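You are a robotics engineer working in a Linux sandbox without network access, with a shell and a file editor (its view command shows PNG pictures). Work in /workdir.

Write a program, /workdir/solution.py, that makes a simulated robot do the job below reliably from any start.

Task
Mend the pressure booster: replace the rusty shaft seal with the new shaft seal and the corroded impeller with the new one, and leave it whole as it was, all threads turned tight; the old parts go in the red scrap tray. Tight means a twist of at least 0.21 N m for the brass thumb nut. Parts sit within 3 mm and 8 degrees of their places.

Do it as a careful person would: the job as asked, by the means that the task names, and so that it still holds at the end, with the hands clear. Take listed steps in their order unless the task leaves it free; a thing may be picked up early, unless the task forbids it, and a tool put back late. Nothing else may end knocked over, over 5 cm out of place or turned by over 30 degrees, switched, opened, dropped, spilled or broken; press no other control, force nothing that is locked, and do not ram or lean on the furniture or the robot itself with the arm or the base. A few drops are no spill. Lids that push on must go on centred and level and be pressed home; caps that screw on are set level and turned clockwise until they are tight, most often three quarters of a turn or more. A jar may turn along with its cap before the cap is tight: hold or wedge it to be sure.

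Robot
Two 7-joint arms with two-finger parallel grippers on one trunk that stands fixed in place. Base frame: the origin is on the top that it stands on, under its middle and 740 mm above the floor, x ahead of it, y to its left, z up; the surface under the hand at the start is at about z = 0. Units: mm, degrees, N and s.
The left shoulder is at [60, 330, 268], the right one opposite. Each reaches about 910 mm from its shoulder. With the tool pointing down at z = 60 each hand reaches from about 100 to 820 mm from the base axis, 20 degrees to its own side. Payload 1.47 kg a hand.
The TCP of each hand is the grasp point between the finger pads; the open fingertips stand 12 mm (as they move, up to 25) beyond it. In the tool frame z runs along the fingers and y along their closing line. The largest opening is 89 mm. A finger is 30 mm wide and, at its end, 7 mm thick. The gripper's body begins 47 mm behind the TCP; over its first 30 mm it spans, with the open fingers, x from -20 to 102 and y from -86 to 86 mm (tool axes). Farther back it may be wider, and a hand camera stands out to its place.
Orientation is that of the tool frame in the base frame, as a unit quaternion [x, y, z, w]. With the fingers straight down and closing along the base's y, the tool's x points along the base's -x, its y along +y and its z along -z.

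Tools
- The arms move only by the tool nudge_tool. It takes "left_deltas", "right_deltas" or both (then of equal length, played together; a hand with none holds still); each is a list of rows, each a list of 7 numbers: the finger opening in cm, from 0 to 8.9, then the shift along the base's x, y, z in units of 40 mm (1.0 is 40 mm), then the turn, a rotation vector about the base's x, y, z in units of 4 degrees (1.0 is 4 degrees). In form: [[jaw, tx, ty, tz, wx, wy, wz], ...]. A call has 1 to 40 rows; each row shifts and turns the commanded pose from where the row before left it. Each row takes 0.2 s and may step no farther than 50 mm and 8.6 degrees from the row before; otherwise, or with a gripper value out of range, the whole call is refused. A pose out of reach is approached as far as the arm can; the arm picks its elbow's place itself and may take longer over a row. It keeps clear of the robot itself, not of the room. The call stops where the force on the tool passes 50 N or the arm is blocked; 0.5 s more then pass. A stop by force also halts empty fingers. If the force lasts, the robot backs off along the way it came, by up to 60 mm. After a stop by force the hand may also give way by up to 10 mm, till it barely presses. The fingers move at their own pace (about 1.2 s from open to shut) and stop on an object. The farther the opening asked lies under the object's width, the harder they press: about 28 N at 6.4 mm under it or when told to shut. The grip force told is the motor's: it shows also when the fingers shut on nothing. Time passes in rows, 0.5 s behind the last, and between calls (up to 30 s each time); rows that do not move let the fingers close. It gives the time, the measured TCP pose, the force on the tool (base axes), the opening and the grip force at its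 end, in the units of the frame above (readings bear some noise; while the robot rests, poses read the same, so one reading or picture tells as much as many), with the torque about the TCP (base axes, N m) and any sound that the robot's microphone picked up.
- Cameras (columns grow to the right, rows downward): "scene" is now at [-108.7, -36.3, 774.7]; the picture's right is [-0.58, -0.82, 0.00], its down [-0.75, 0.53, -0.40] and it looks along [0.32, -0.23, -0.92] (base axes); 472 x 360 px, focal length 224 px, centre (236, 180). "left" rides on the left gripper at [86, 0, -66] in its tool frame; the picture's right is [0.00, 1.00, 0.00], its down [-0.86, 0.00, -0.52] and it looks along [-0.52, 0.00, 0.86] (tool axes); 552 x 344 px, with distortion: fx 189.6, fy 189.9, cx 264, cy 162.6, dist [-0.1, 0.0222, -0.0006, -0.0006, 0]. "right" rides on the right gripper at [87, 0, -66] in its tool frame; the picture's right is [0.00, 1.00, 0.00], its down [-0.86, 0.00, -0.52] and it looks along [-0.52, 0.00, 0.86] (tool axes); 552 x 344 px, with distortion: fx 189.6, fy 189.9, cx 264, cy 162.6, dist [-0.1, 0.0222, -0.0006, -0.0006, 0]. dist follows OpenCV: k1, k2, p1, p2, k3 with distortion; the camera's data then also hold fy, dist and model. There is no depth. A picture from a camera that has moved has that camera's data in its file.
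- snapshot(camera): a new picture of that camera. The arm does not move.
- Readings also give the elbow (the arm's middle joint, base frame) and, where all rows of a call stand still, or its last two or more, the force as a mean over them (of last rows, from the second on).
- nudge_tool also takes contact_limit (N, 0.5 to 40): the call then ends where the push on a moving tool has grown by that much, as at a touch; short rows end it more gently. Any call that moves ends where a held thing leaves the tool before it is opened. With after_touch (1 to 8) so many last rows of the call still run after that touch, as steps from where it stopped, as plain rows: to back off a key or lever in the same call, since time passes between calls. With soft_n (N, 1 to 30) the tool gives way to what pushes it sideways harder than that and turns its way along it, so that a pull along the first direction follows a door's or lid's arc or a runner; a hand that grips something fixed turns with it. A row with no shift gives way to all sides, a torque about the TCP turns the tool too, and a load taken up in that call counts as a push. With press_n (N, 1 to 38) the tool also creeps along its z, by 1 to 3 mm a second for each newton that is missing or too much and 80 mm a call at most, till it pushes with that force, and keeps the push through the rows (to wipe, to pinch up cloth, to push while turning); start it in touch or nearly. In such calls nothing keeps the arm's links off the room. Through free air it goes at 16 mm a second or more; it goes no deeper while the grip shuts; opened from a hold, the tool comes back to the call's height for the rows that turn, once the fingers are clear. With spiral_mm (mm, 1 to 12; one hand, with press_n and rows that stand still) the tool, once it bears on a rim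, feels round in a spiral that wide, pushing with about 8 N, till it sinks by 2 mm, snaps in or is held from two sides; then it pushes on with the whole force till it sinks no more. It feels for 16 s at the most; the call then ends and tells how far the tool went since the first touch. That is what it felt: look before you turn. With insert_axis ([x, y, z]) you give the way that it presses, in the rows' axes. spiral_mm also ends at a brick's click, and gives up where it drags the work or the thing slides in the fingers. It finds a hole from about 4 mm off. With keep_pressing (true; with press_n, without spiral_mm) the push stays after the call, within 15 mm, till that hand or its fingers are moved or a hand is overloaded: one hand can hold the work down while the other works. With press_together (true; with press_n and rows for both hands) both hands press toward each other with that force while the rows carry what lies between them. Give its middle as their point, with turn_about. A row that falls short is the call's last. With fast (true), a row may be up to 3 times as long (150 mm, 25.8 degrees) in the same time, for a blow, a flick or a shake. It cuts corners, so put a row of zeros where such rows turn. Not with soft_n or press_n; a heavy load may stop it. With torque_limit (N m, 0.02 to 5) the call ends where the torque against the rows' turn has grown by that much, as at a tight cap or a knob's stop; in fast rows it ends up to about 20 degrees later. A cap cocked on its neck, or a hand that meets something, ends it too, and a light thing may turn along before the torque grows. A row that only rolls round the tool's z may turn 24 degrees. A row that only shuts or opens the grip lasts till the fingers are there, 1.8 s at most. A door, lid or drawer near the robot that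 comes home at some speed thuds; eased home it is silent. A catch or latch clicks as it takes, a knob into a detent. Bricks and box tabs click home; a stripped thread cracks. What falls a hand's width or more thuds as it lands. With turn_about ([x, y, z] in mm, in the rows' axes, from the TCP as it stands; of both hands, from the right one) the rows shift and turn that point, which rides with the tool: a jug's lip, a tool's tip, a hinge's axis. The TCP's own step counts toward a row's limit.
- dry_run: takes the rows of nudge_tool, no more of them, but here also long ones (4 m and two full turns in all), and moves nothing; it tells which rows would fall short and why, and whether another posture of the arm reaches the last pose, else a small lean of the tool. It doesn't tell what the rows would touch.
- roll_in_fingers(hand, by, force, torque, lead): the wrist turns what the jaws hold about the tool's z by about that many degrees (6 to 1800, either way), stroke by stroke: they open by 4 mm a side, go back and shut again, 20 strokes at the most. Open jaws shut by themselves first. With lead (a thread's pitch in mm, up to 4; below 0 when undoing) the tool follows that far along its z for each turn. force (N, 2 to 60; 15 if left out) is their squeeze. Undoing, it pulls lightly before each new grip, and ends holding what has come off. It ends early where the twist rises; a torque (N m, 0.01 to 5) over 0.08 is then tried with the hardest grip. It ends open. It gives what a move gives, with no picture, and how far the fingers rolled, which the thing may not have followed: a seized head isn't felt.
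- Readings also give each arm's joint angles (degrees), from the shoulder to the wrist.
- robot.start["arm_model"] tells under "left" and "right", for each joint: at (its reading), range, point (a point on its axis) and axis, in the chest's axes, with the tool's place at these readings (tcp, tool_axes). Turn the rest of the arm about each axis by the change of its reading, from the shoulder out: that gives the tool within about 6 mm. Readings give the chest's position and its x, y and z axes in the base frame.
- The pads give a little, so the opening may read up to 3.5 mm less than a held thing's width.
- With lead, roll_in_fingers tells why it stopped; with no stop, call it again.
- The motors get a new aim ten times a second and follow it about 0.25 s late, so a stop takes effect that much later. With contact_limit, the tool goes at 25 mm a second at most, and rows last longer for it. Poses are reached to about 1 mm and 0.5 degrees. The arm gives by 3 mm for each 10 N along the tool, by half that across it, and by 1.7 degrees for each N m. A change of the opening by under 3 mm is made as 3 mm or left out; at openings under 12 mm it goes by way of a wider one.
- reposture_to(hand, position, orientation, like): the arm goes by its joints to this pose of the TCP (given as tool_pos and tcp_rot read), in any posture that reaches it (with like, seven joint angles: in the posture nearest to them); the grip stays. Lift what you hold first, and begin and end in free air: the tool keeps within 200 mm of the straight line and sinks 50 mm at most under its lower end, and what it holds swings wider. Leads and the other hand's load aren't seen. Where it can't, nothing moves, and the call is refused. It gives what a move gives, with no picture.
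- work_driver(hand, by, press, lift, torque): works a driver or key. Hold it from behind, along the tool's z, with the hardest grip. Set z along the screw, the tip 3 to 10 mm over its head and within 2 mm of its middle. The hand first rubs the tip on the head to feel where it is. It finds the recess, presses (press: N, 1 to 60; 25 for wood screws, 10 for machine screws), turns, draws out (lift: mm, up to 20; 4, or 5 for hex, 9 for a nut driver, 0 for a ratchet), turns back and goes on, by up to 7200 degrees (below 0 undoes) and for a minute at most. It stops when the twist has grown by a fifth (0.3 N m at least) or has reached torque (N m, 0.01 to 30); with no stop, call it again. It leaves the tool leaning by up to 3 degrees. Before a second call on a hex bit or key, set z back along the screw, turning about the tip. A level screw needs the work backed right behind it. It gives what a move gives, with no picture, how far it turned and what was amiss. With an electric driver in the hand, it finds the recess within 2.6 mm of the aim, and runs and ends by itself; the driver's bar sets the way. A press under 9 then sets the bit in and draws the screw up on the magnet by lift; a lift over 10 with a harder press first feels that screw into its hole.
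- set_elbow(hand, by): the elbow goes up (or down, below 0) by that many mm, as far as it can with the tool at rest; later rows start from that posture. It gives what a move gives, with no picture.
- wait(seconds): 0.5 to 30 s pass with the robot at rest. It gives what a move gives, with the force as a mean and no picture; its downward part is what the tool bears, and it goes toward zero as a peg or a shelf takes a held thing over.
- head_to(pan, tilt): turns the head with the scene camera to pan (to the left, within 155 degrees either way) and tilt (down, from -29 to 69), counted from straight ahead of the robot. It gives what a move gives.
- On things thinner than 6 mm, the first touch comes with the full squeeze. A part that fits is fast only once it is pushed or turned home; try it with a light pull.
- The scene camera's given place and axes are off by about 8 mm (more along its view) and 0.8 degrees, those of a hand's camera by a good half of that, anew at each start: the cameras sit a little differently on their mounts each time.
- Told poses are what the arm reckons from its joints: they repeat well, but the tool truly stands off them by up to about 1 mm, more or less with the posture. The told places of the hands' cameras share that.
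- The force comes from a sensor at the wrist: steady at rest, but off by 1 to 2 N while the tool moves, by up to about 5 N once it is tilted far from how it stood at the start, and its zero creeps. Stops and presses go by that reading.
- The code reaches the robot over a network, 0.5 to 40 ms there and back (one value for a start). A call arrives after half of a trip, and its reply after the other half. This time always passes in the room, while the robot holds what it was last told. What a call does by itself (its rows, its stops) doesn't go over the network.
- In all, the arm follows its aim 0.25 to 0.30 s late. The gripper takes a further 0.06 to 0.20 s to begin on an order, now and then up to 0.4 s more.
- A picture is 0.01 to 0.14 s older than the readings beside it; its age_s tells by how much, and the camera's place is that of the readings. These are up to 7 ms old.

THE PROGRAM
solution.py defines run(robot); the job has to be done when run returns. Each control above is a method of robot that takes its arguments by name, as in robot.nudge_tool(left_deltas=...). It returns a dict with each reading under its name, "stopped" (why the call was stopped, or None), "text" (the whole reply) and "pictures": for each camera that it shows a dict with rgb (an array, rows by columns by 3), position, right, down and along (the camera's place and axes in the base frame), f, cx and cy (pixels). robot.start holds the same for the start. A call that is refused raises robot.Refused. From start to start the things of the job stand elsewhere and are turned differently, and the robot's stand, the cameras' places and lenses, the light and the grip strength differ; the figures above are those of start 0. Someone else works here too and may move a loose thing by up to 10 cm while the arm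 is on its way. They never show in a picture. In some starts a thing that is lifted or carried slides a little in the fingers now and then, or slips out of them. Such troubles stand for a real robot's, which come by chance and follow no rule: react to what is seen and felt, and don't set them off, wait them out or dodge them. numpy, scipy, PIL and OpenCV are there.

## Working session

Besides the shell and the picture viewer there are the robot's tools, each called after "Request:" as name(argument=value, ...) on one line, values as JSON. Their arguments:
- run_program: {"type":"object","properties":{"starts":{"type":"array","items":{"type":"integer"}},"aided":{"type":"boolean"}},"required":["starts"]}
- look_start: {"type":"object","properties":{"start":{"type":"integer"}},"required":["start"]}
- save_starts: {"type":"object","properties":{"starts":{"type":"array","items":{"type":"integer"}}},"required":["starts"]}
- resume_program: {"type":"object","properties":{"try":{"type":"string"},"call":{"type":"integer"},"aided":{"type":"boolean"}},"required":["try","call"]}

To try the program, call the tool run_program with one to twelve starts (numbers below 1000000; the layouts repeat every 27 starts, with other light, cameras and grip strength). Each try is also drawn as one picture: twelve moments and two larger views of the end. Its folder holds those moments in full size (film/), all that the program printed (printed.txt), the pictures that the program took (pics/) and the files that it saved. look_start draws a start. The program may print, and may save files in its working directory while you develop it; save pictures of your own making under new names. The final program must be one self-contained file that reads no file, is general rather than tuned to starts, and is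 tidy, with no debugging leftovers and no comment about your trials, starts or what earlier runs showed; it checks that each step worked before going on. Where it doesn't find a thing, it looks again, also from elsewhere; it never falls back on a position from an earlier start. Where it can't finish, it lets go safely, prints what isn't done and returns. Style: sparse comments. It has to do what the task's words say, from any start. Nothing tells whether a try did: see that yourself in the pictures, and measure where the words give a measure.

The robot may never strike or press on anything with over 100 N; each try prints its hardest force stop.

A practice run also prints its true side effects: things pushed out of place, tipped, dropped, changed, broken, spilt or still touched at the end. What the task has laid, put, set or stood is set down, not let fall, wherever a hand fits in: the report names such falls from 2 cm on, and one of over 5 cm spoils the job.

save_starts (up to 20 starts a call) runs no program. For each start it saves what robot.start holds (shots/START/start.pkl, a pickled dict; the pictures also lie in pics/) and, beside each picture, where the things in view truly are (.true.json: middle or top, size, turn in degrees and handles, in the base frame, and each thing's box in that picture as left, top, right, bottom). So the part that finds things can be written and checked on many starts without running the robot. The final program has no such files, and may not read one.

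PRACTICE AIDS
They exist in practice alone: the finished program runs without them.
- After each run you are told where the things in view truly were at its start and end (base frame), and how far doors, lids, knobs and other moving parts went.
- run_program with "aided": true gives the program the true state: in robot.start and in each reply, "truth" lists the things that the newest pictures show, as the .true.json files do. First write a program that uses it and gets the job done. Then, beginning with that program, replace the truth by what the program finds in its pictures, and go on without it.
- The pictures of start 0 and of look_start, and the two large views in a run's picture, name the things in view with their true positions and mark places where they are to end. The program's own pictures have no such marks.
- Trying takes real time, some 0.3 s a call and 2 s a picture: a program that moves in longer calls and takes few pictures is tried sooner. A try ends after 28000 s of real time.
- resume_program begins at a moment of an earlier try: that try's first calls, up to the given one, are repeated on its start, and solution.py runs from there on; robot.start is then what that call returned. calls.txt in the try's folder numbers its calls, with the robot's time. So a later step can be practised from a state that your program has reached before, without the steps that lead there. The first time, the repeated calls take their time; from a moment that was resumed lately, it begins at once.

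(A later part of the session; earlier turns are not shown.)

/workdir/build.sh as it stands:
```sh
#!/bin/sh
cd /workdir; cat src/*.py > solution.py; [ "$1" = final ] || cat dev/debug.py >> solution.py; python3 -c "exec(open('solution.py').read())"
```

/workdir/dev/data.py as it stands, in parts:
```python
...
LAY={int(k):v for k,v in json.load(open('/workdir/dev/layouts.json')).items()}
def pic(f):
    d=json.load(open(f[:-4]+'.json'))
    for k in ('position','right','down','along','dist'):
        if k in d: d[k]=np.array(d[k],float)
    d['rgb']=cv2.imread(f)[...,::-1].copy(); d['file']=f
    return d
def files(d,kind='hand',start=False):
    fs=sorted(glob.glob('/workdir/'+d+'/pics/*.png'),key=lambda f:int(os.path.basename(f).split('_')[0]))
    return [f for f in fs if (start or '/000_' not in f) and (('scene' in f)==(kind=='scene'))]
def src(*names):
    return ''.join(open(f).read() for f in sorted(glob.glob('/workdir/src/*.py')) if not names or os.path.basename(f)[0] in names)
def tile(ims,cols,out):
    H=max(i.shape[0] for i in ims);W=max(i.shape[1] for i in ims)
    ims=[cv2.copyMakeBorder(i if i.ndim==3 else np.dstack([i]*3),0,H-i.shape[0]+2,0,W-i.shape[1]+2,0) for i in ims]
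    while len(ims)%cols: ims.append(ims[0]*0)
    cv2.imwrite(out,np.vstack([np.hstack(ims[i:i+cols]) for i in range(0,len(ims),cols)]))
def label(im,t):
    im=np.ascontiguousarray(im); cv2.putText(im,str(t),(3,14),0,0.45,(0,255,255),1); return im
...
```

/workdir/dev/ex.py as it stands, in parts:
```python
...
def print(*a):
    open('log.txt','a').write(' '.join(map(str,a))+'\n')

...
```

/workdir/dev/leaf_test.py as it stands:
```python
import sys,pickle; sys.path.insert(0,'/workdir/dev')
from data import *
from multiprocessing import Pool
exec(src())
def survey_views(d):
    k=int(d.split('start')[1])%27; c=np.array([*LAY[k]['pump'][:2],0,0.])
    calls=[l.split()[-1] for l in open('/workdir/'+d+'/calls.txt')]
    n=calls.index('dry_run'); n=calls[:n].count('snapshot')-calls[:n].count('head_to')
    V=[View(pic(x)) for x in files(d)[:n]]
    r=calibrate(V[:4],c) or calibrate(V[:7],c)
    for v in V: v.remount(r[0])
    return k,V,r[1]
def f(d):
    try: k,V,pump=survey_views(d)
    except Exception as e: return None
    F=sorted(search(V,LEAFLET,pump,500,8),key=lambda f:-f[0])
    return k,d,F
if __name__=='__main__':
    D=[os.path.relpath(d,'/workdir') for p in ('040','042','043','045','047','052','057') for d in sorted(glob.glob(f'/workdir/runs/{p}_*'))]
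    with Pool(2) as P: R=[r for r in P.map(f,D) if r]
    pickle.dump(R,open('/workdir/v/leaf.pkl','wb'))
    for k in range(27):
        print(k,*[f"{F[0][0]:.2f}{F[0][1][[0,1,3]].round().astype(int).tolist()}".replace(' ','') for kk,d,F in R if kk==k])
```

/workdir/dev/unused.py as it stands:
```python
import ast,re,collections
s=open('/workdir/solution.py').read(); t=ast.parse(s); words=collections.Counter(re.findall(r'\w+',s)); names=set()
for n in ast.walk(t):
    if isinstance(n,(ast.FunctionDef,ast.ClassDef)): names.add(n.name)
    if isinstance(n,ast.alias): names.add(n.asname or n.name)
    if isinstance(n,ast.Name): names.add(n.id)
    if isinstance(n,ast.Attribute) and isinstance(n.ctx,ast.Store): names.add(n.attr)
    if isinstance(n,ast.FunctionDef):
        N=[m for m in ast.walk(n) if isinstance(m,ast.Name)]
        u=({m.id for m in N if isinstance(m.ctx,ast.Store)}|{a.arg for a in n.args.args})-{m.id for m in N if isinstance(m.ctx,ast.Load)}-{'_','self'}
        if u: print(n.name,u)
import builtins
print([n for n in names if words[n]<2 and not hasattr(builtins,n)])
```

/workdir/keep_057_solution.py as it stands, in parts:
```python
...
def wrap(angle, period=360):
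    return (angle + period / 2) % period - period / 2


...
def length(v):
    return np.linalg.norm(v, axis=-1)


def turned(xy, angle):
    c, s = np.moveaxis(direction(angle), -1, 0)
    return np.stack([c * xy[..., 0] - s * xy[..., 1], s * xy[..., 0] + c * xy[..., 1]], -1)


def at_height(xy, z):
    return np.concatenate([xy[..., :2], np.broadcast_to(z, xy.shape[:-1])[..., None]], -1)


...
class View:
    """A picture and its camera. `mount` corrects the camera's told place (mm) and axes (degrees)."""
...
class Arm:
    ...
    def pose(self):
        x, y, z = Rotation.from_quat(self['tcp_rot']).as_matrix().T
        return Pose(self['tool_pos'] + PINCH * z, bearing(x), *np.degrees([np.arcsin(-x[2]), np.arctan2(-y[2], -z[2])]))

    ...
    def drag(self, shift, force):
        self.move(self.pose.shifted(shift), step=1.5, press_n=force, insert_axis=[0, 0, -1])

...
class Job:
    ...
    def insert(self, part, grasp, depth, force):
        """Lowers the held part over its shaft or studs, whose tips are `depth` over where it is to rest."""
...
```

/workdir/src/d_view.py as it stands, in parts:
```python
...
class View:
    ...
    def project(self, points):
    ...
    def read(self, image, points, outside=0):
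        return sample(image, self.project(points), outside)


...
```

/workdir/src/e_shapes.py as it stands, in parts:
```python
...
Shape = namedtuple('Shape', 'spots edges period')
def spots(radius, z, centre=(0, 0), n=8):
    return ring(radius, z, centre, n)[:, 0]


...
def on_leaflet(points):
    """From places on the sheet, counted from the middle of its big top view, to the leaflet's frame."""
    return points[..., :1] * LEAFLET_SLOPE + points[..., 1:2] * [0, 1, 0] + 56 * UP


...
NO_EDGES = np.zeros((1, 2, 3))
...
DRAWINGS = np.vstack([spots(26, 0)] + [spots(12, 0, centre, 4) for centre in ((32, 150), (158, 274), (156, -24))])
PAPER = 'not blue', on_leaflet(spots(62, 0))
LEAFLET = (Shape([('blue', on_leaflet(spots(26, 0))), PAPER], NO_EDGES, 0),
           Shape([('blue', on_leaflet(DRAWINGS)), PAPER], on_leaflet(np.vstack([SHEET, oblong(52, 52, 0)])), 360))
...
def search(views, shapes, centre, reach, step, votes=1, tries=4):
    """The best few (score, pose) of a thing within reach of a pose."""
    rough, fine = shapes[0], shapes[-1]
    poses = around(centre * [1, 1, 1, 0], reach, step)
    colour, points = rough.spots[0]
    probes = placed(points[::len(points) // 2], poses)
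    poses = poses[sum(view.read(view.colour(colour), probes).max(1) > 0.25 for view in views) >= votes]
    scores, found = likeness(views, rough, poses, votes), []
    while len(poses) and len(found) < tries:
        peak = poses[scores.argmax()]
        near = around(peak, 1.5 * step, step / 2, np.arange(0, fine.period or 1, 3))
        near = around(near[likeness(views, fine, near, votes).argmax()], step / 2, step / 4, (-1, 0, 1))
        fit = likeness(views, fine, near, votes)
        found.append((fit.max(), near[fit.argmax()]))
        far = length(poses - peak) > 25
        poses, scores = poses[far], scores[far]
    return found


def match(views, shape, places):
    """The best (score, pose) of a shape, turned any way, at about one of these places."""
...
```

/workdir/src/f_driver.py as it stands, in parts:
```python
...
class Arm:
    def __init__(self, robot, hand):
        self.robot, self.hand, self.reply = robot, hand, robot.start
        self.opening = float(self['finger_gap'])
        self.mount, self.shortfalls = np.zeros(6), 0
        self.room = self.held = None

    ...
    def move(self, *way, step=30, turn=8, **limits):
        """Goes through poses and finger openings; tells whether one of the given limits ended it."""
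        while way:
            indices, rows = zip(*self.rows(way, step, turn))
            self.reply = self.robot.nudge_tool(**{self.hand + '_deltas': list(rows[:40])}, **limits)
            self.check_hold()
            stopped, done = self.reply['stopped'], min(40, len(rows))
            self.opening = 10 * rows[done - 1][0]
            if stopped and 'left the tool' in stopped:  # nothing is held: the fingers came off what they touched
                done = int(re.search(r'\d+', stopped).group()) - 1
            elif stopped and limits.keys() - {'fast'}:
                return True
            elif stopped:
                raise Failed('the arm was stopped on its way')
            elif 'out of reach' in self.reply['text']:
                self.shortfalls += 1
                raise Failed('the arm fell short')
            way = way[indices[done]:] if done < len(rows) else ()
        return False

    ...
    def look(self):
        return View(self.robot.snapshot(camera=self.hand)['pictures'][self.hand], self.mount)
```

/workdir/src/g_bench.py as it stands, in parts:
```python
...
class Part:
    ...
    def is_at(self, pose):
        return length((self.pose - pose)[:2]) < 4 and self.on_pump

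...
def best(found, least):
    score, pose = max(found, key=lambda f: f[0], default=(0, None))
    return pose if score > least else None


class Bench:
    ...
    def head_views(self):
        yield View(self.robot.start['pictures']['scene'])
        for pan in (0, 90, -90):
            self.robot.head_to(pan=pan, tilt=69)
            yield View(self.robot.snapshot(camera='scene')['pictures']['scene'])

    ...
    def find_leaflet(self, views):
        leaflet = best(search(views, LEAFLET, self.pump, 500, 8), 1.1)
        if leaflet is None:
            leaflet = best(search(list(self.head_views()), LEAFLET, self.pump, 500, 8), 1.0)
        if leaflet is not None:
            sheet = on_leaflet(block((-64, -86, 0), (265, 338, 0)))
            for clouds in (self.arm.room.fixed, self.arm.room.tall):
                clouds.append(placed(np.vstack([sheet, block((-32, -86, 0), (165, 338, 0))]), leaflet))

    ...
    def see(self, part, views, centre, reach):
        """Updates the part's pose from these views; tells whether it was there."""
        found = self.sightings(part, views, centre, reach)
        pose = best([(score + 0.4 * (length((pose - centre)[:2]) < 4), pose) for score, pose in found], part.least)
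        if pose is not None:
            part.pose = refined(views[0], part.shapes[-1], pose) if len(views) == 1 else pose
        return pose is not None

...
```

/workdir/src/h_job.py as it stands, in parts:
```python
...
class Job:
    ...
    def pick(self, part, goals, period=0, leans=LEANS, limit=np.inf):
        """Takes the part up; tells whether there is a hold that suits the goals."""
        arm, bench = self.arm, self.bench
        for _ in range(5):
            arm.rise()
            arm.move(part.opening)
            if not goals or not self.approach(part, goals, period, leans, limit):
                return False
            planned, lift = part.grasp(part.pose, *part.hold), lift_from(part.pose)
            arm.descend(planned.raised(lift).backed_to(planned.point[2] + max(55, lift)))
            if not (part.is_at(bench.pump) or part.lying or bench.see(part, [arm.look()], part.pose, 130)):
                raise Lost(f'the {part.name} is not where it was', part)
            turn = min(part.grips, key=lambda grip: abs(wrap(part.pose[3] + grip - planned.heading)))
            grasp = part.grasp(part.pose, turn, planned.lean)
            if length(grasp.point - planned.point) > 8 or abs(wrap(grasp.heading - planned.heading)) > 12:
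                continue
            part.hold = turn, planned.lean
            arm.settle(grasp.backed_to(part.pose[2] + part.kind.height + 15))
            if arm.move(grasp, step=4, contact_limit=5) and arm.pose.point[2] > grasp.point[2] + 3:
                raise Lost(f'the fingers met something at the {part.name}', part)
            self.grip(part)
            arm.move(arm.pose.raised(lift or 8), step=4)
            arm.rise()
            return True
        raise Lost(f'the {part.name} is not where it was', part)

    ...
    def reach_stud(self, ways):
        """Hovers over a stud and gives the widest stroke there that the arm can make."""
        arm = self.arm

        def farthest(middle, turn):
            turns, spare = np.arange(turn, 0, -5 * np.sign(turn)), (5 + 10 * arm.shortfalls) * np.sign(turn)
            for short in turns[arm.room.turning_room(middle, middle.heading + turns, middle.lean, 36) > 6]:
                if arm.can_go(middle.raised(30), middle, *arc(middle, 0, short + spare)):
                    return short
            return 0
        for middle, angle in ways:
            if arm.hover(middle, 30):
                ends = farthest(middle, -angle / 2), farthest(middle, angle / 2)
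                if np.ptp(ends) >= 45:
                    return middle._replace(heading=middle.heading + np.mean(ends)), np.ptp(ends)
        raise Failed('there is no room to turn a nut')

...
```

Request:
run_program(starts=[10986], aided=true)

```text
start 10986: the program ran to its end; ended at 1013 s after 446 calls; force stops 0; side effects: none; picture: runs/060_start10986/film.png
truly, at the start (base frame, mm): new shaft seal middle [113.0, -44.0, 11.0], turned 129.0 degrees; new impeller middle [271.0, -312.0, 10.0], turned -12.0 degrees; booster casing middle [153.0, -180.0, 152.0], turned 90.0 degrees; brass thumb nut middle [90.0, -180.0, 172.0], turned 90.0 degrees; brass thumb nut middle [180.0, -235.0, 172.0], turned 90.0 degrees; brass thumb nut middle [180.0, -125.0, 172.0], turned 90.0 degrees; pump scrap top [226.0, 178.0, 4.0], turned 74.0 degrees
truly, at the end (base frame, mm): new shaft seal middle [152.0, -180.0, 128.0], turned 122.0 degrees; new impeller middle [152.0, -180.0, 149.0], turned 90.0 degrees; booster casing middle [154.0, -180.0, 152.0], turned 90.0 degrees; brass thumb nut middle [90.0, -180.0, 172.0], turned 4.0 degrees; brass thumb nut middle [180.0, -235.0, 172.0], turned 5.0 degrees; brass thumb nut middle [180.0, -125.0, 172.0], turned -18.0 degrees; corroded impeller middle [258.0, 171.0, 14.0], turned 70.0 degrees; pump scrap top [226.0, 178.0, 4.0], turned 74.0 degrees
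While taking the nuts off: the arm was stopped on its way.
While taking the nuts off: the arm was stopped on its way.
The pressure booster is mended.
```

```bash
cd /workdir; cat > solution.py <<'E'
def run(robot):
    print(' | '.join(l for l in robot.start['text'].split('\n') if not l.startswith(('left', 'chest', 'head'))))
    robot.snapshot(camera='right')
    robot.snapshot(camera='scene')
E
```

```text
(no output)
```

Request:
resume_program(try="057_start10986", call=300)

```text
start 10986: the program ran to its end; ended at 737 s after 2 calls; force stops 1, the hardest at 406 N; side effects: none; picture: runs/061_start10986/film.png
truly, at the start (base frame, mm): new shaft seal middle [113.0, -44.0, 11.0], turned 129.0 degrees; new impeller middle [271.0, -312.0, 10.0], turned -12.0 degrees; booster casing middle [153.0, -180.0, 152.0], turned 90.0 degrees; brass thumb nut middle [90.0, -180.0, 172.0], turned 90.0 degrees; brass thumb nut middle [180.0, -235.0, 172.0], turned 90.0 degrees; brass thumb nut middle [180.0, -125.0, 172.0], turned 90.0 degrees; pump scrap top [226.0, 178.0, 4.0], turned 74.0 degrees
truly, at the end (base frame, mm): new shaft seal middle [133.0, -55.0, 11.0], turned -96.0 degrees; new impeller middle [271.0, -312.0, 10.0], turned -12.0 degrees; booster casing middle [151.0, -601.0, 40.0], turned -40.0 degrees; brass thumb nut middle [181.0, 1.0, 8.0], turned 1.0 degrees; brass thumb nut middle [152.0, 60.0, 8.0], turned 46.0 degrees; brass thumb nut middle [251.0, -35.0, 8.0], turned -9.0 degrees; corroded impeller middle [255.0, 170.0, 14.0], turned 70.0 degrees; pump scrap top [226.0, 178.0, 4.0], turned 74.0 degrees; red scrap tray middle [226.0, 178.0, 14.0], turned 74.0 degrees; blue float middle [-78.0, 40.0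, 21.0], turned 101.0 degrees; blue nozzle strip middle [-175.0, -80.0, 8.0], turned 86.0 degrees; grey nozzle strip middle [-78.0, 320.0, 8.0], turned 104.0 degrees
t: 736.9 | right_tool_pos: [157.8, -57.2, 47.9] | right_tcp_rot: [0.925, 0.337, -0.163, 0.064] | right_force: [-0.3, 0.0, -0.2] | right_torque: [-0.02, -0.04, 0.01] | right_finger_gap: 5.2 | right_gripper_force: 0.0 | right_joint angles: [57.8, 0.5, 7.4, 149.0, 10.5, 49.6, 17.1] | right_elbow: [83.0, -280.0, 561.0] | right joints allow a turn about the tool's z of: [150.0, -190.0] | hardest press of base, trunk or arm so far: 52 N | stops so far: 4, the hardest at 406 N | stopped in row 9 (right hand): the force on the tool passed its limit at 406 N (the readings are from after the stop); the commanded pose is now the measured one
```

```bash
cd /workdir; cp keep_057_solution.py solution.py; python3 - <<'E'
import sys; sys.path.insert(0,'dev')
from data import *
F=files('runs/057_start10986'); calls=[l.split() for l in open('runs/057_start10986/calls.txt')]
ns=[int(c[0]) for c in calls if c[-1]=='snapshot' and int(c[0]) not in (24,26,28)]
M=dict(zip(ns,F)); print({n:M[n][-13:] for n in (237,251,256,261,267,281,286,291,329)})
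ims=[label(cv2.imread(M[n]),n) for n in (237,267,329)]+[label(cv2.imread(files('runs/061_start10986')[-1]),'after 406N')]
tile(ims,2,'v/a.png')
E
```

```text
{237: '278_right.png', 251: '294_right.png', 256: '299_right.png', 261: '305_right.png', 267: '311_right.png', 281: '326_right.png', 286: '332_right.png', 291: '337_right.png', 329: '378_right.png'}
```

View /workdir/v/a.png

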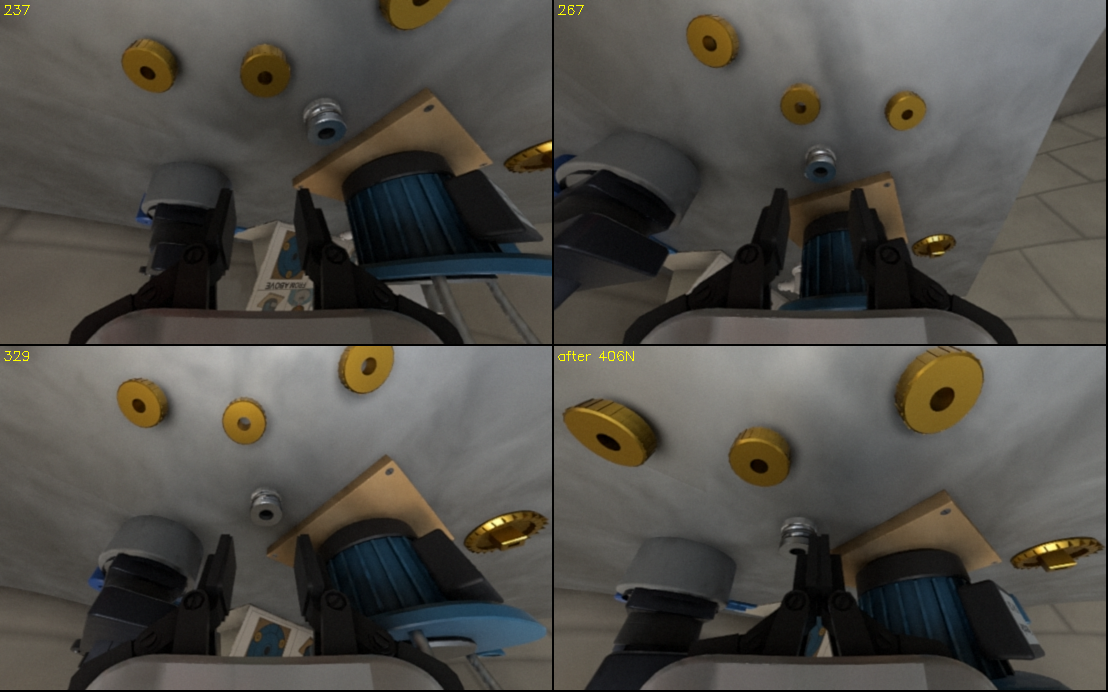

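```bash
cd /workdir; cp keep_057_solution.py solution.py; cat >> solution.py <<'E'


def run(robot):
    arm = Arm(robot, 'right'); arm.opening = 0
    def show(tag):
        r = robot.snapshot(camera='right')
        t = [(t['centre'], t['tilt'], t['yaw']) for t in r['truth'] if t['name'] == 'new shaft seal']
        print(tag, arm['tool_pos'], arm['force'], arm['finger_gap'], t, arm.reply['stopped'])
    print(np.round(arm.pose[1:])); show('start')
    way = np.array([157.8, -57.2]) - arm['tool_pos'][:2]; way = at_height(way / length(way), 0)
    for i in range(6):
        arm.drag(4.4 * way, 4); show(i)
E
```

```text
(no output)
```

Request:
resume_program(try="057_start10986", call=299, aided=true)

```text
start 10986: the program ran to its end; ended at 742 s after 13 calls; force stops 0; side effects: pump seal is still touched; picture: runs/062_start10986/film.png
truly, at the start (base frame, mm): new shaft seal middle [113.0, -44.0, 11.0], turned 129.0 degrees; new impeller middle [271.0, -312.0, 10.0], turned -12.0 degrees; booster casing middle [153.0, -180.0, 152.0], turned 90.0 degrees; brass thumb nut middle [90.0, -180.0, 172.0], turned 90.0 degrees; brass thumb nut middle [180.0, -235.0, 172.0], turned 90.0 degrees; brass thumb nut middle [180.0, -125.0, 172.0], turned 90.0 degrees; pump scrap top [226.0, 178.0, 4.0], turned 74.0 degrees
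truly, at the end (base frame, mm): new shaft seal middle [149.0, -51.0, 11.0], turned 125.0 degrees; new impeller middle [271.0, -312.0, 10.0], turned -12.0 degrees; booster casing middle [151.0, -601.0, 40.0], turned -40.0 degrees; brass thumb nut middle [181.0, 1.0, 8.0], turned 1.0 degrees; brass thumb nut middle [152.0, 60.0, 8.0], turned 46.0 degrees; brass thumb nut middle [251.0, -35.0, 8.0], turned -9.0 degrees; corroded impeller middle [255.0, 170.0, 14.0], turned 70.0 degrees; pump scrap top [226.0, 178.0, 4.0], turned 74.0 degrees; blue float middle [-78.0, 40.0, 21.0], turned 101.0 degrees; red scrap tray middle [226.0, 178.0, 14.0], turned 74.0 degrees; blue nozzle strip middle [-175.0, -80.0, 8.0], turned 86.0 degrees; grey nozzle strip middle [-78.0, 320.0, 8.0], turned 104.0 degrees
[40. 20.  0.]
start [167.8 -58.9  49.5] [-0.3  0.4  0.1] 0.0 [([172.0, -56.0, 11.0], 0, 124.0)] stopped in row 3 (right hand): the force on the tool changed by as much as was asked; the commanded pose now lies on the row's line, as far along as the tool got
0 [164.6 -57.2  49.3] [ 1.6 -0.6  5.2] 0.0 [([169.0, -55.0, 11.0], 0, 124.0)] None
1 [159.8 -57.4  49.4] [0.6 0.2 3.1] 0.0 [([165.0, -54.0, 11.0], 0, 124.0)] None
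2 [155.8 -57.1  48.7] [ 1.  -1.6  5.7] 0.0 [([161.0, -53.0, 11.0], 0, 124.0)] None
3 [151.4 -55.9  48.9] [ 1.2 -1.4  5.7] 0.0 [([157.0, -52.0, 11.0], 0, 125.0)] None
4 [147.3 -55.7  49. ] [ 0.3 -0.2  2.8] 0.0 [([153.0, -51.0, 11.0], 0, 125.0)] None
5 [143.3 -55.   48.9] [1.  0.1 4.9] 0.0 [([149.0, -51.0, 11.0], 0, 125.0)] None
```

```bash
cd /workdir; cp keep_057_solution.py solution.py; sed -i 's/poses = around(centre \* \[1, 1, 1, 0\], reach, step)/poses = around(centre, reach, step)/' src/e_shapes.py; cat > dev/leaf2.py <<'E'
import sys; sys.path.insert(0,'/workdir/dev')
from leaf_test import *
def true(k):
    x,y,a=LAY[k]['leaf']; return np.r_[np.array([x,y])+turned(np.array([-63,-125.]),a+90),0,a+90]
def variant(col):
    P='not '+col,PAPER[1]
    return (Shape([(col,LEAFLET[0].spots[0][1]),P],NO_EDGES,0),Shape([(col,LEAFLET[1].spots[0][1]),P],LEAFLET[1].edges,360))
def g(d):
    try: k,V,pump=survey_views(d)
    except Exception as e: return None
    H=[View(pic(f)) for f in files(d,'scene',True)][:4]; out=f'{k} {d[5:]} H{len(H)}'
    for col in ('blue','bluish'):
        for W in (V,H):
            F=search(W,variant(col),pump,500,8); t=true(k)
            ok=[length((p-t)[:2])<35 and abs(wrap(p[3]-t[3]))<8 for s,p in F]
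            out+='  %.2f/%.2f'%(max([f[0] for f,o in zip(F,ok) if o]+[0]),max([f[0] for f,o in zip(F,ok) if not o]+[0]))
        out+=' |'
    return out
if __name__=='__main__':
    D=[os.path.relpath(d,'/workdir') for d in sorted(glob.glob('/workdir/runs/0[2-6]*')) if int(d.split('start')[1])%27 in (3,4,15,24)]
    with Pool(2) as P: print(*sorted(r for r in P.map(g,D) if r),sep='\n')
E
time python3 dev/leaf2.py
```

```text
15 024_start69 H4  1.41/0.61  1.50/0.70 |  1.48/0.70  1.64/0.69 |
15 025_start69 H4  1.43/0.51  1.47/0.68 |  1.48/0.76  1.65/0.72 |
15 028_start69 H4  1.41/0.60  1.50/0.68 |  1.48/0.74  1.64/0.69 |
15 029_start69 H4  1.42/0.64  1.49/0.69 |  1.47/0.74  1.64/0.66 |
15 030_start69 H4  1.40/0.63  1.47/0.67 |  1.48/0.61  1.67/0.71 |
15 042_start204 H4  1.44/0.58  1.57/0.53 |  1.47/0.71  1.69/0.70 |
15 043_start231 H1  1.41/0.57  1.50/0.66 |  1.47/0.74  1.60/0.56 |
15 047_start4470 H4  1.42/0.58  1.52/0.54 |  1.54/0.70  1.73/0.70 |
24 025_start78 H1  1.37/0.80  1.35/0.62 |  1.46/0.81  1.45/0.63 |
24 027_start105 H1  1.39/0.80  1.42/0.59 |  1.51/0.83  1.47/0.61 |
24 028_start78 H1  1.37/0.81  1.35/0.62 |  1.46/0.80  1.45/0.63 |
24 040_start186 H1  1.41/0.76  1.32/0.69 |  1.54/0.80  1.54/0.65 |
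24 043_start240 H1  1.50/0.82  1.29/0.64 |  1.55/0.84  1.35/0.59 |
24 057_start10986 H4  1.45/0.82  1.25/0.68 |  1.50/0.82  1.49/0.59 |
24 060_start10986 H4  1.42/0.80  1.27/0.60 |  1.49/0.82  1.48/0.60 |
3 024_start57 H4  0.00/0.74  0.00/0.62 |  1.07/0.80  1.34/0.76 |
3 025_start57 H4  0.00/0.70  0.00/0.61 |  1.07/0.80  0.00/0.75 |
3 027_start111 H4  0.00/0.74  0.00/0.62 |  1.03/0.80  1.26/0.97 |
3 028_start57 H4  0.00/0.71  0.00/0.59 |  1.07/0.79  0.00/0.76 |
3 029_start138 H4  0.00/0.70  0.00/0.60 |  0.00/0.65  1.32/0.86 |
3 031_start138 H4  0.00/0.76  0.00/0.58 |  0.00/0.65  1.31/0.81 |
3 040_start165 H4  0.00/0.59  0.00/0.64 |  0.00/0.72  1.08/0.72 |
3 043_start219 H4  0.00/0.59  0.00/0.59 |  0.00/0.71  0.80/0.92 |
3 045_start246 H4  0.00/0.77  0.00/0.77 |  1.14/0.80  0.97/0.71 |
3 047_start63750 H4  0.00/0.76  0.00/0.58 |  1.07/0.67  0.00/0.84 |
4 024_start58 H4  0.00/0.71  1.41/0.57 |  0.00/0.81  1.46/0.97 |
4 025_start58 H4  0.00/0.76  1.38/0.57 |  0.00/0.80  1.45/0.96 |
4 028_start58 H4  0.00/0.77  1.41/0.55 |  0.00/0.78  1.46/0.94 |
4 029_start139 H4  0.00/0.73  0.00/0.65 |  0.00/0.64  1.48/0.96 |
4 042_start193 H4  0.00/0.60  0.00/0.72 |  0.00/0.74  1.42/0.82 |
4 045_start247 H4  0.00/0.85  1.12/0.63 |  0.00/0.85  1.48/1.00 |
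real	1m50.042s
user	3m30.311s
sys	0m1.466s
```

```bash
cd /workdir; python3 - <<'E'
p='src/e_shapes.py'; s=open(p).read()
s=s.replace("PAPER = 'not blue', on_leaflet","PAPER = 'not bluish', on_leaflet").replace("Shape([('blue', on_leaflet(","Shape([('bluish', on_leaflet(")
open(p,'w').write(s)
E
awk 'length>120' src/*.py; cat > dev/leaf3.py <<'E'
import sys,time; sys.path.insert(0,'/workdir/dev')
from leaf2 import *
def g(d):
    try: k,V,pump=survey_views(d)
    except Exception as e: return None
    H=[View(pic(f)) for f in files(d,'scene',True)][:4]; out=[]
    for W in (V,H):
        t0=time.process_time(); F=search(W,LEAFLET,pump,500,8,tries=8); t=true(k)
        ok=[length((p-t)[:2])<35 and abs(wrap(p[3]-t[3]))<8 for s,p in F]
        out+=[max([f[0] for f,o in zip(F,ok) if o]+[0]),max([f[0] for f,o in zip(F,ok) if not o]+[0]),max([f[0] for f,o in zip(F,ok) if not o and abs(wrap(f[1][3]-pump[3]))<30]+[0]),time.process_time()-t0]
        if out[0]>1.2: break
    return k,d,out
if __name__=='__main__':
    D=[os.path.relpath(d,'/workdir') for d in sorted(glob.glob('/workdir/runs/0[2-6]*')) if int(d.split('start')[1])%27 in (3,4) or d.split('/')[-1][:3] in('042','043','045','047','057')]
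    with Pool(2) as P: R=[r for r in P.map(g,D) if r]
    np.set_printoptions(precision=2,suppress=True)
    A=np.array([o for k,d,o in R if len(o)==4]); print(len(A),A.min(0),A.max(0))
    for k,d,o in sorted(R):
        if len(o)>4: print(k,d[5:],np.array(o))
E
time python3 dev/leaf3.py
```

```text
55 [1.47 0.65 0.   3.7 ] [1.77 0.95 0.79 6.41]
3 024_start57 [1.07 0.81 0.79 4.39 1.34 0.76 0.74 1.88]
3 025_start57 [1.07 0.8  0.8  4.27 1.33 0.75 0.73 1.69]
3 027_start111 [1.03 0.8  0.56 3.83 1.26 0.97 0.83 1.58]
3 028_start57 [1.07 0.79 0.79 3.84 1.34 0.76 0.75 1.58]
3 029_start138 [0.9  0.72 0.55 4.   1.32 0.91 0.86 1.71]
3 031_start138 [0.91 0.7  0.54 4.1  1.31 0.94 0.81 1.51]
3 040_start165 [1.06 0.74 0.72 3.91 1.08 0.86 0.86 1.62]
3 043_start219 [0.   0.74 0.55 3.85 1.33 0.92 0.74 1.66]
3 045_start246 [1.14 0.8  0.79 4.01 0.97 0.71 0.71 1.67]
3 047_start63750 [1.07 0.67 0.61 4.61 1.14 0.84 0.7  1.88]
4 024_start58 [0.   0.81 0.55 4.54 1.46 0.97 0.82 1.88]
4 025_start58 [1.05 0.8  0.56 4.03 1.45 0.96 0.84 1.67]
4 028_start58 [1.04 0.78 0.56 3.7  1.46 0.94 0.83 1.68]
4 029_start139 [0.   0.72 0.6  4.14 1.48 0.96 0.76 1.71]
4 042_start193 [1.17 0.74 0.65 3.81 1.42 0.82 0.58 1.6 ]
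4 045_start247 [1.07 0.85 0.56 4.1  1.48 1.   0.77 1.7 ]
real	3m19.108s
user	6m15.045s
sys	0m2.276s
```

```bash
cd /workdir; python3 - <<'E'
def rep(p,a,b):
    s=open(p).read(); assert s.count(a)==1,(p,a,s.count(a)); open(p,'w').write(s.replace(a,b))
rep('src/g_bench.py','''        leaflet = best(search(views, LEAFLET, self.pump, 500, 8), 1.1)
        if leaflet is None:
            leaflet = best(search(list(self.head_views()), LEAFLET, self.pump, 500, 8), 1.0)
''','''        found = search(views, LEAFLET, self.pump, 500, 8, tries=8)
        if best(found, 1.3) is None:
            found += search(list(self.head_views()), LEAFLET, self.pump, 500, 8, tries=8)
        leaflet = best(found, 1.0)
''')
rep('src/f_driver.py','self.mount, self.shortfalls = np.zeros(6), 0','self.mount, self.shortfalls, self.bumps = np.zeros(6), 0, 0')
rep('src/f_driver.py','''            elif stopped:
''','''            elif stopped:
                self.bumps += 1
''')
rep('src/h_job.py','''                ends = farthest(middle, -angle / 2), farthest(middle, angle / 2)
''','''                half = max(45, angle * 0.7 ** arm.bumps) / 2
                ends = farthest(middle, -half), farthest(middle, half)
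''')
rep('src/h_job.py','''            if not (part.is_at(bench.pump) or part.lying or bench.see(part, [arm.look()], part.pose, 130)):
''','''            seen = part.is_at(bench.pump) or part.lying or bench.see(part, [arm.look()], part.pose, 130)
            if not (seen or part.strayed):  # a strayed part has been looked at from several sides
''')
E
./build.sh final; python3 - <<'E'
import sys; sys.path.insert(0,'dev')
from data import *
exec(src())
c=np.array([227,746,43.]); R=[]
for f in files('runs/057_start16190'):
    n=int(f.split('/')[-1].split('_')[0]); v=View(pic(f)); p=v.project(c)
    if n>330 and 60<p[0]<490 and 50<p[1]<200 and (c-v.eye)@v.axes[:,2]>0: R.append((n,f,p,length(c-v.eye)))
print([(r[0],int(r[3])) for r in R[:12]])
R=[R[i] for i in np.unique([int(r[3]/6) for r in R],return_index=True)[1]]
ims=[label(cv2.resize(cv2.getRectSubPix(cv2.imread(f),(150,150),tuple(map(float,p))),None,fx=2,fy=2,interpolation=cv2.INTER_CUBIC),n) for n,f,p,d in R[:8]]
tile(ims,4,'v/a.png')
E
```

```text
[(343, 460), (349, 466), (354, 243), (361, 247), (369, 231), (376, 232), (383, 245), (391, 244), (396, 239), (403, 238), (411, 242), (422, 526)]
```

View /workdir/v/a.png

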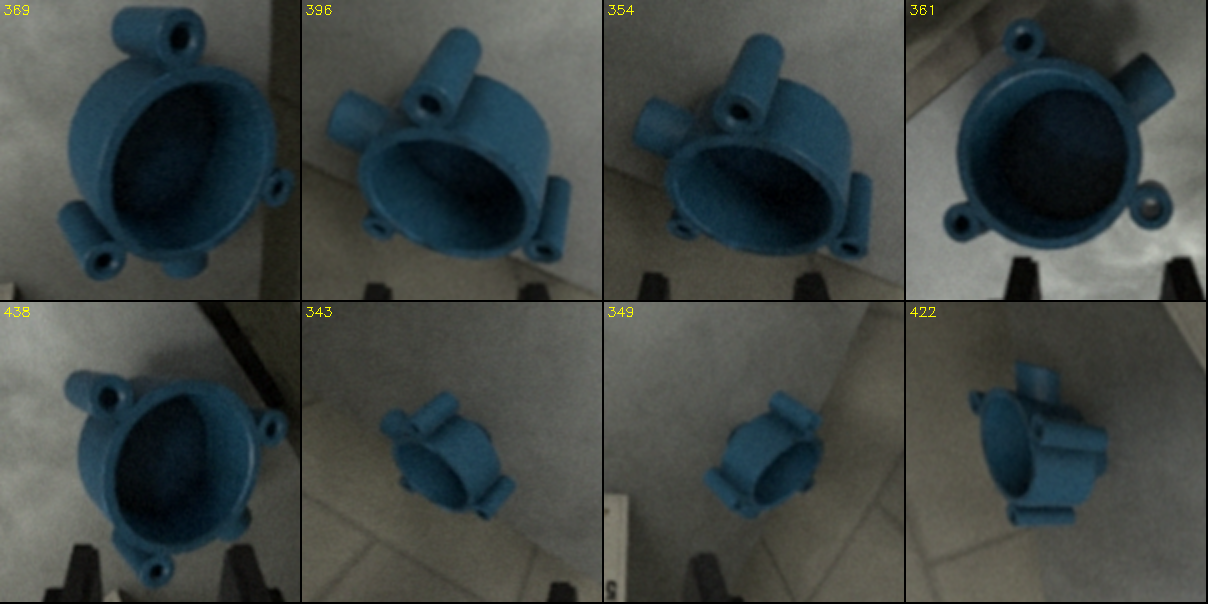

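```bash
cd /workdir; python3 - <<'E'
import glob,re,collections
C=collections.defaultdict(lambda:[0,0]); n=0; ns=0
for f in sorted(glob.glob('runs/*/printed.txt')):
    r=f.split('/')[1]
    if r[:3] not in ('030','031','040','042','043','045','047','052','053','057','060'): continue
    T=open(f).read(); n+=1; ns+='slipped' in T
    S=re.findall(r'While (.*?): the (.*?) slipped',T); bad=re.search(r'Not done: (.*?) and',T)
    for i,(step,p) in enumerate(S):
        C[step][0]+=1
        if bad and bad[1]==step and i==len(S)-1: C[step][1]+=1; C[step].append(r)
print(n,ns)
for k,v in C.items(): print(k,v)
for f in sorted(glob.glob('runs/0[345]*/log.txt')):
    L=open(f).read().split('\n')
    for i,l in enumerate(L):
        if l.startswith('PRINT') and 'casing slipped' in l:
            c=[x for x in L[:i] if re.match(r'\d+ ',x)][-1]
            print(f.split('/')[1],c.split()[1].split('.',1)[1][:42],[x.split('casing')[1].strip() for x in L[i-12:i+25] if '# booster casing' in x][-2:])
E
```

```text
104 44
putting the casing back [3, 1, '057_start16190']
screwing the nuts on [19, 4, '030_start140', '030_start155', '031_start116', '031_start155']
taking the nuts off [18, 2, '030_start160', '043_start215']
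taking the casing off [7, 0]
scrapping the rusty seal [16, 1, '031_start142']
fitting the new impeller [12, 3, '031_start140', '040_start167', '042_start204']
fitting the new seal [2, 0]
scrapping the corroded impeller [6, 1, '045_start269']
030_start140 fit.fetch_upright.fetch.pick.rise.move ['[217, 505, 49] 10 0', '[231, 506, 40] 5 0']
030_start149 take_off.put_aside.set_down.move ['[341, -185, 277] -120 0', '[341, -186, 40] -122 0']
031_start136 take_off.put_aside.set_down.move ['[323, -188, 43] -126 2', '[322, -191, 40] -125 0']
031_start160 take_off.put_aside.set_down.carry.hover.tr ['[413, -236, 41] -38 2', '[413, -236, 40] -38 0']
031_start73 take_off.put_aside.set_down.move ['[110, 614, 253] 40 0', '[112, 617, 40] 39 0']
040_start162 take_off.put_aside.set_down.move ['[346, -191, 259] -120 0', '[354, -192, 40] -123 0']
040_start171 take_off.put_aside.set_down.move ['[346, 114, 259] -70 0', '[364, 119, 40] -71 0']
052_start149 fit.fetch_upright.fetch.pick.rise.move ['[341, -189, 49] -120 0', '[354, -135, 40] -137 0']
```

```bash
cd /workdir; ./build.sh final; awk 'length>120' solution.py; python3 dev/unused.py; md5sum solution.py; cp solution.py keep_063_solution.py; python3 -c "
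import glob
used={int(r.split('start')[1]) for r in glob.glob('runs/*_start*')}
S=[70930,75702,50629,81024,82029,83040,84014,85014,86019,87026,88015,89016]; print([s%27 for s in S],[s in used for s in S])"
```

```text
['__getitem__']
db75ced4d1dffaf2b5cba492768e850a  solution.py
[1, 21, 4, 24, 3, 15, 17, 18, 24, 5, 22, 24] [False, False, False, False, False, False, False, False, False, False, False, False]
```

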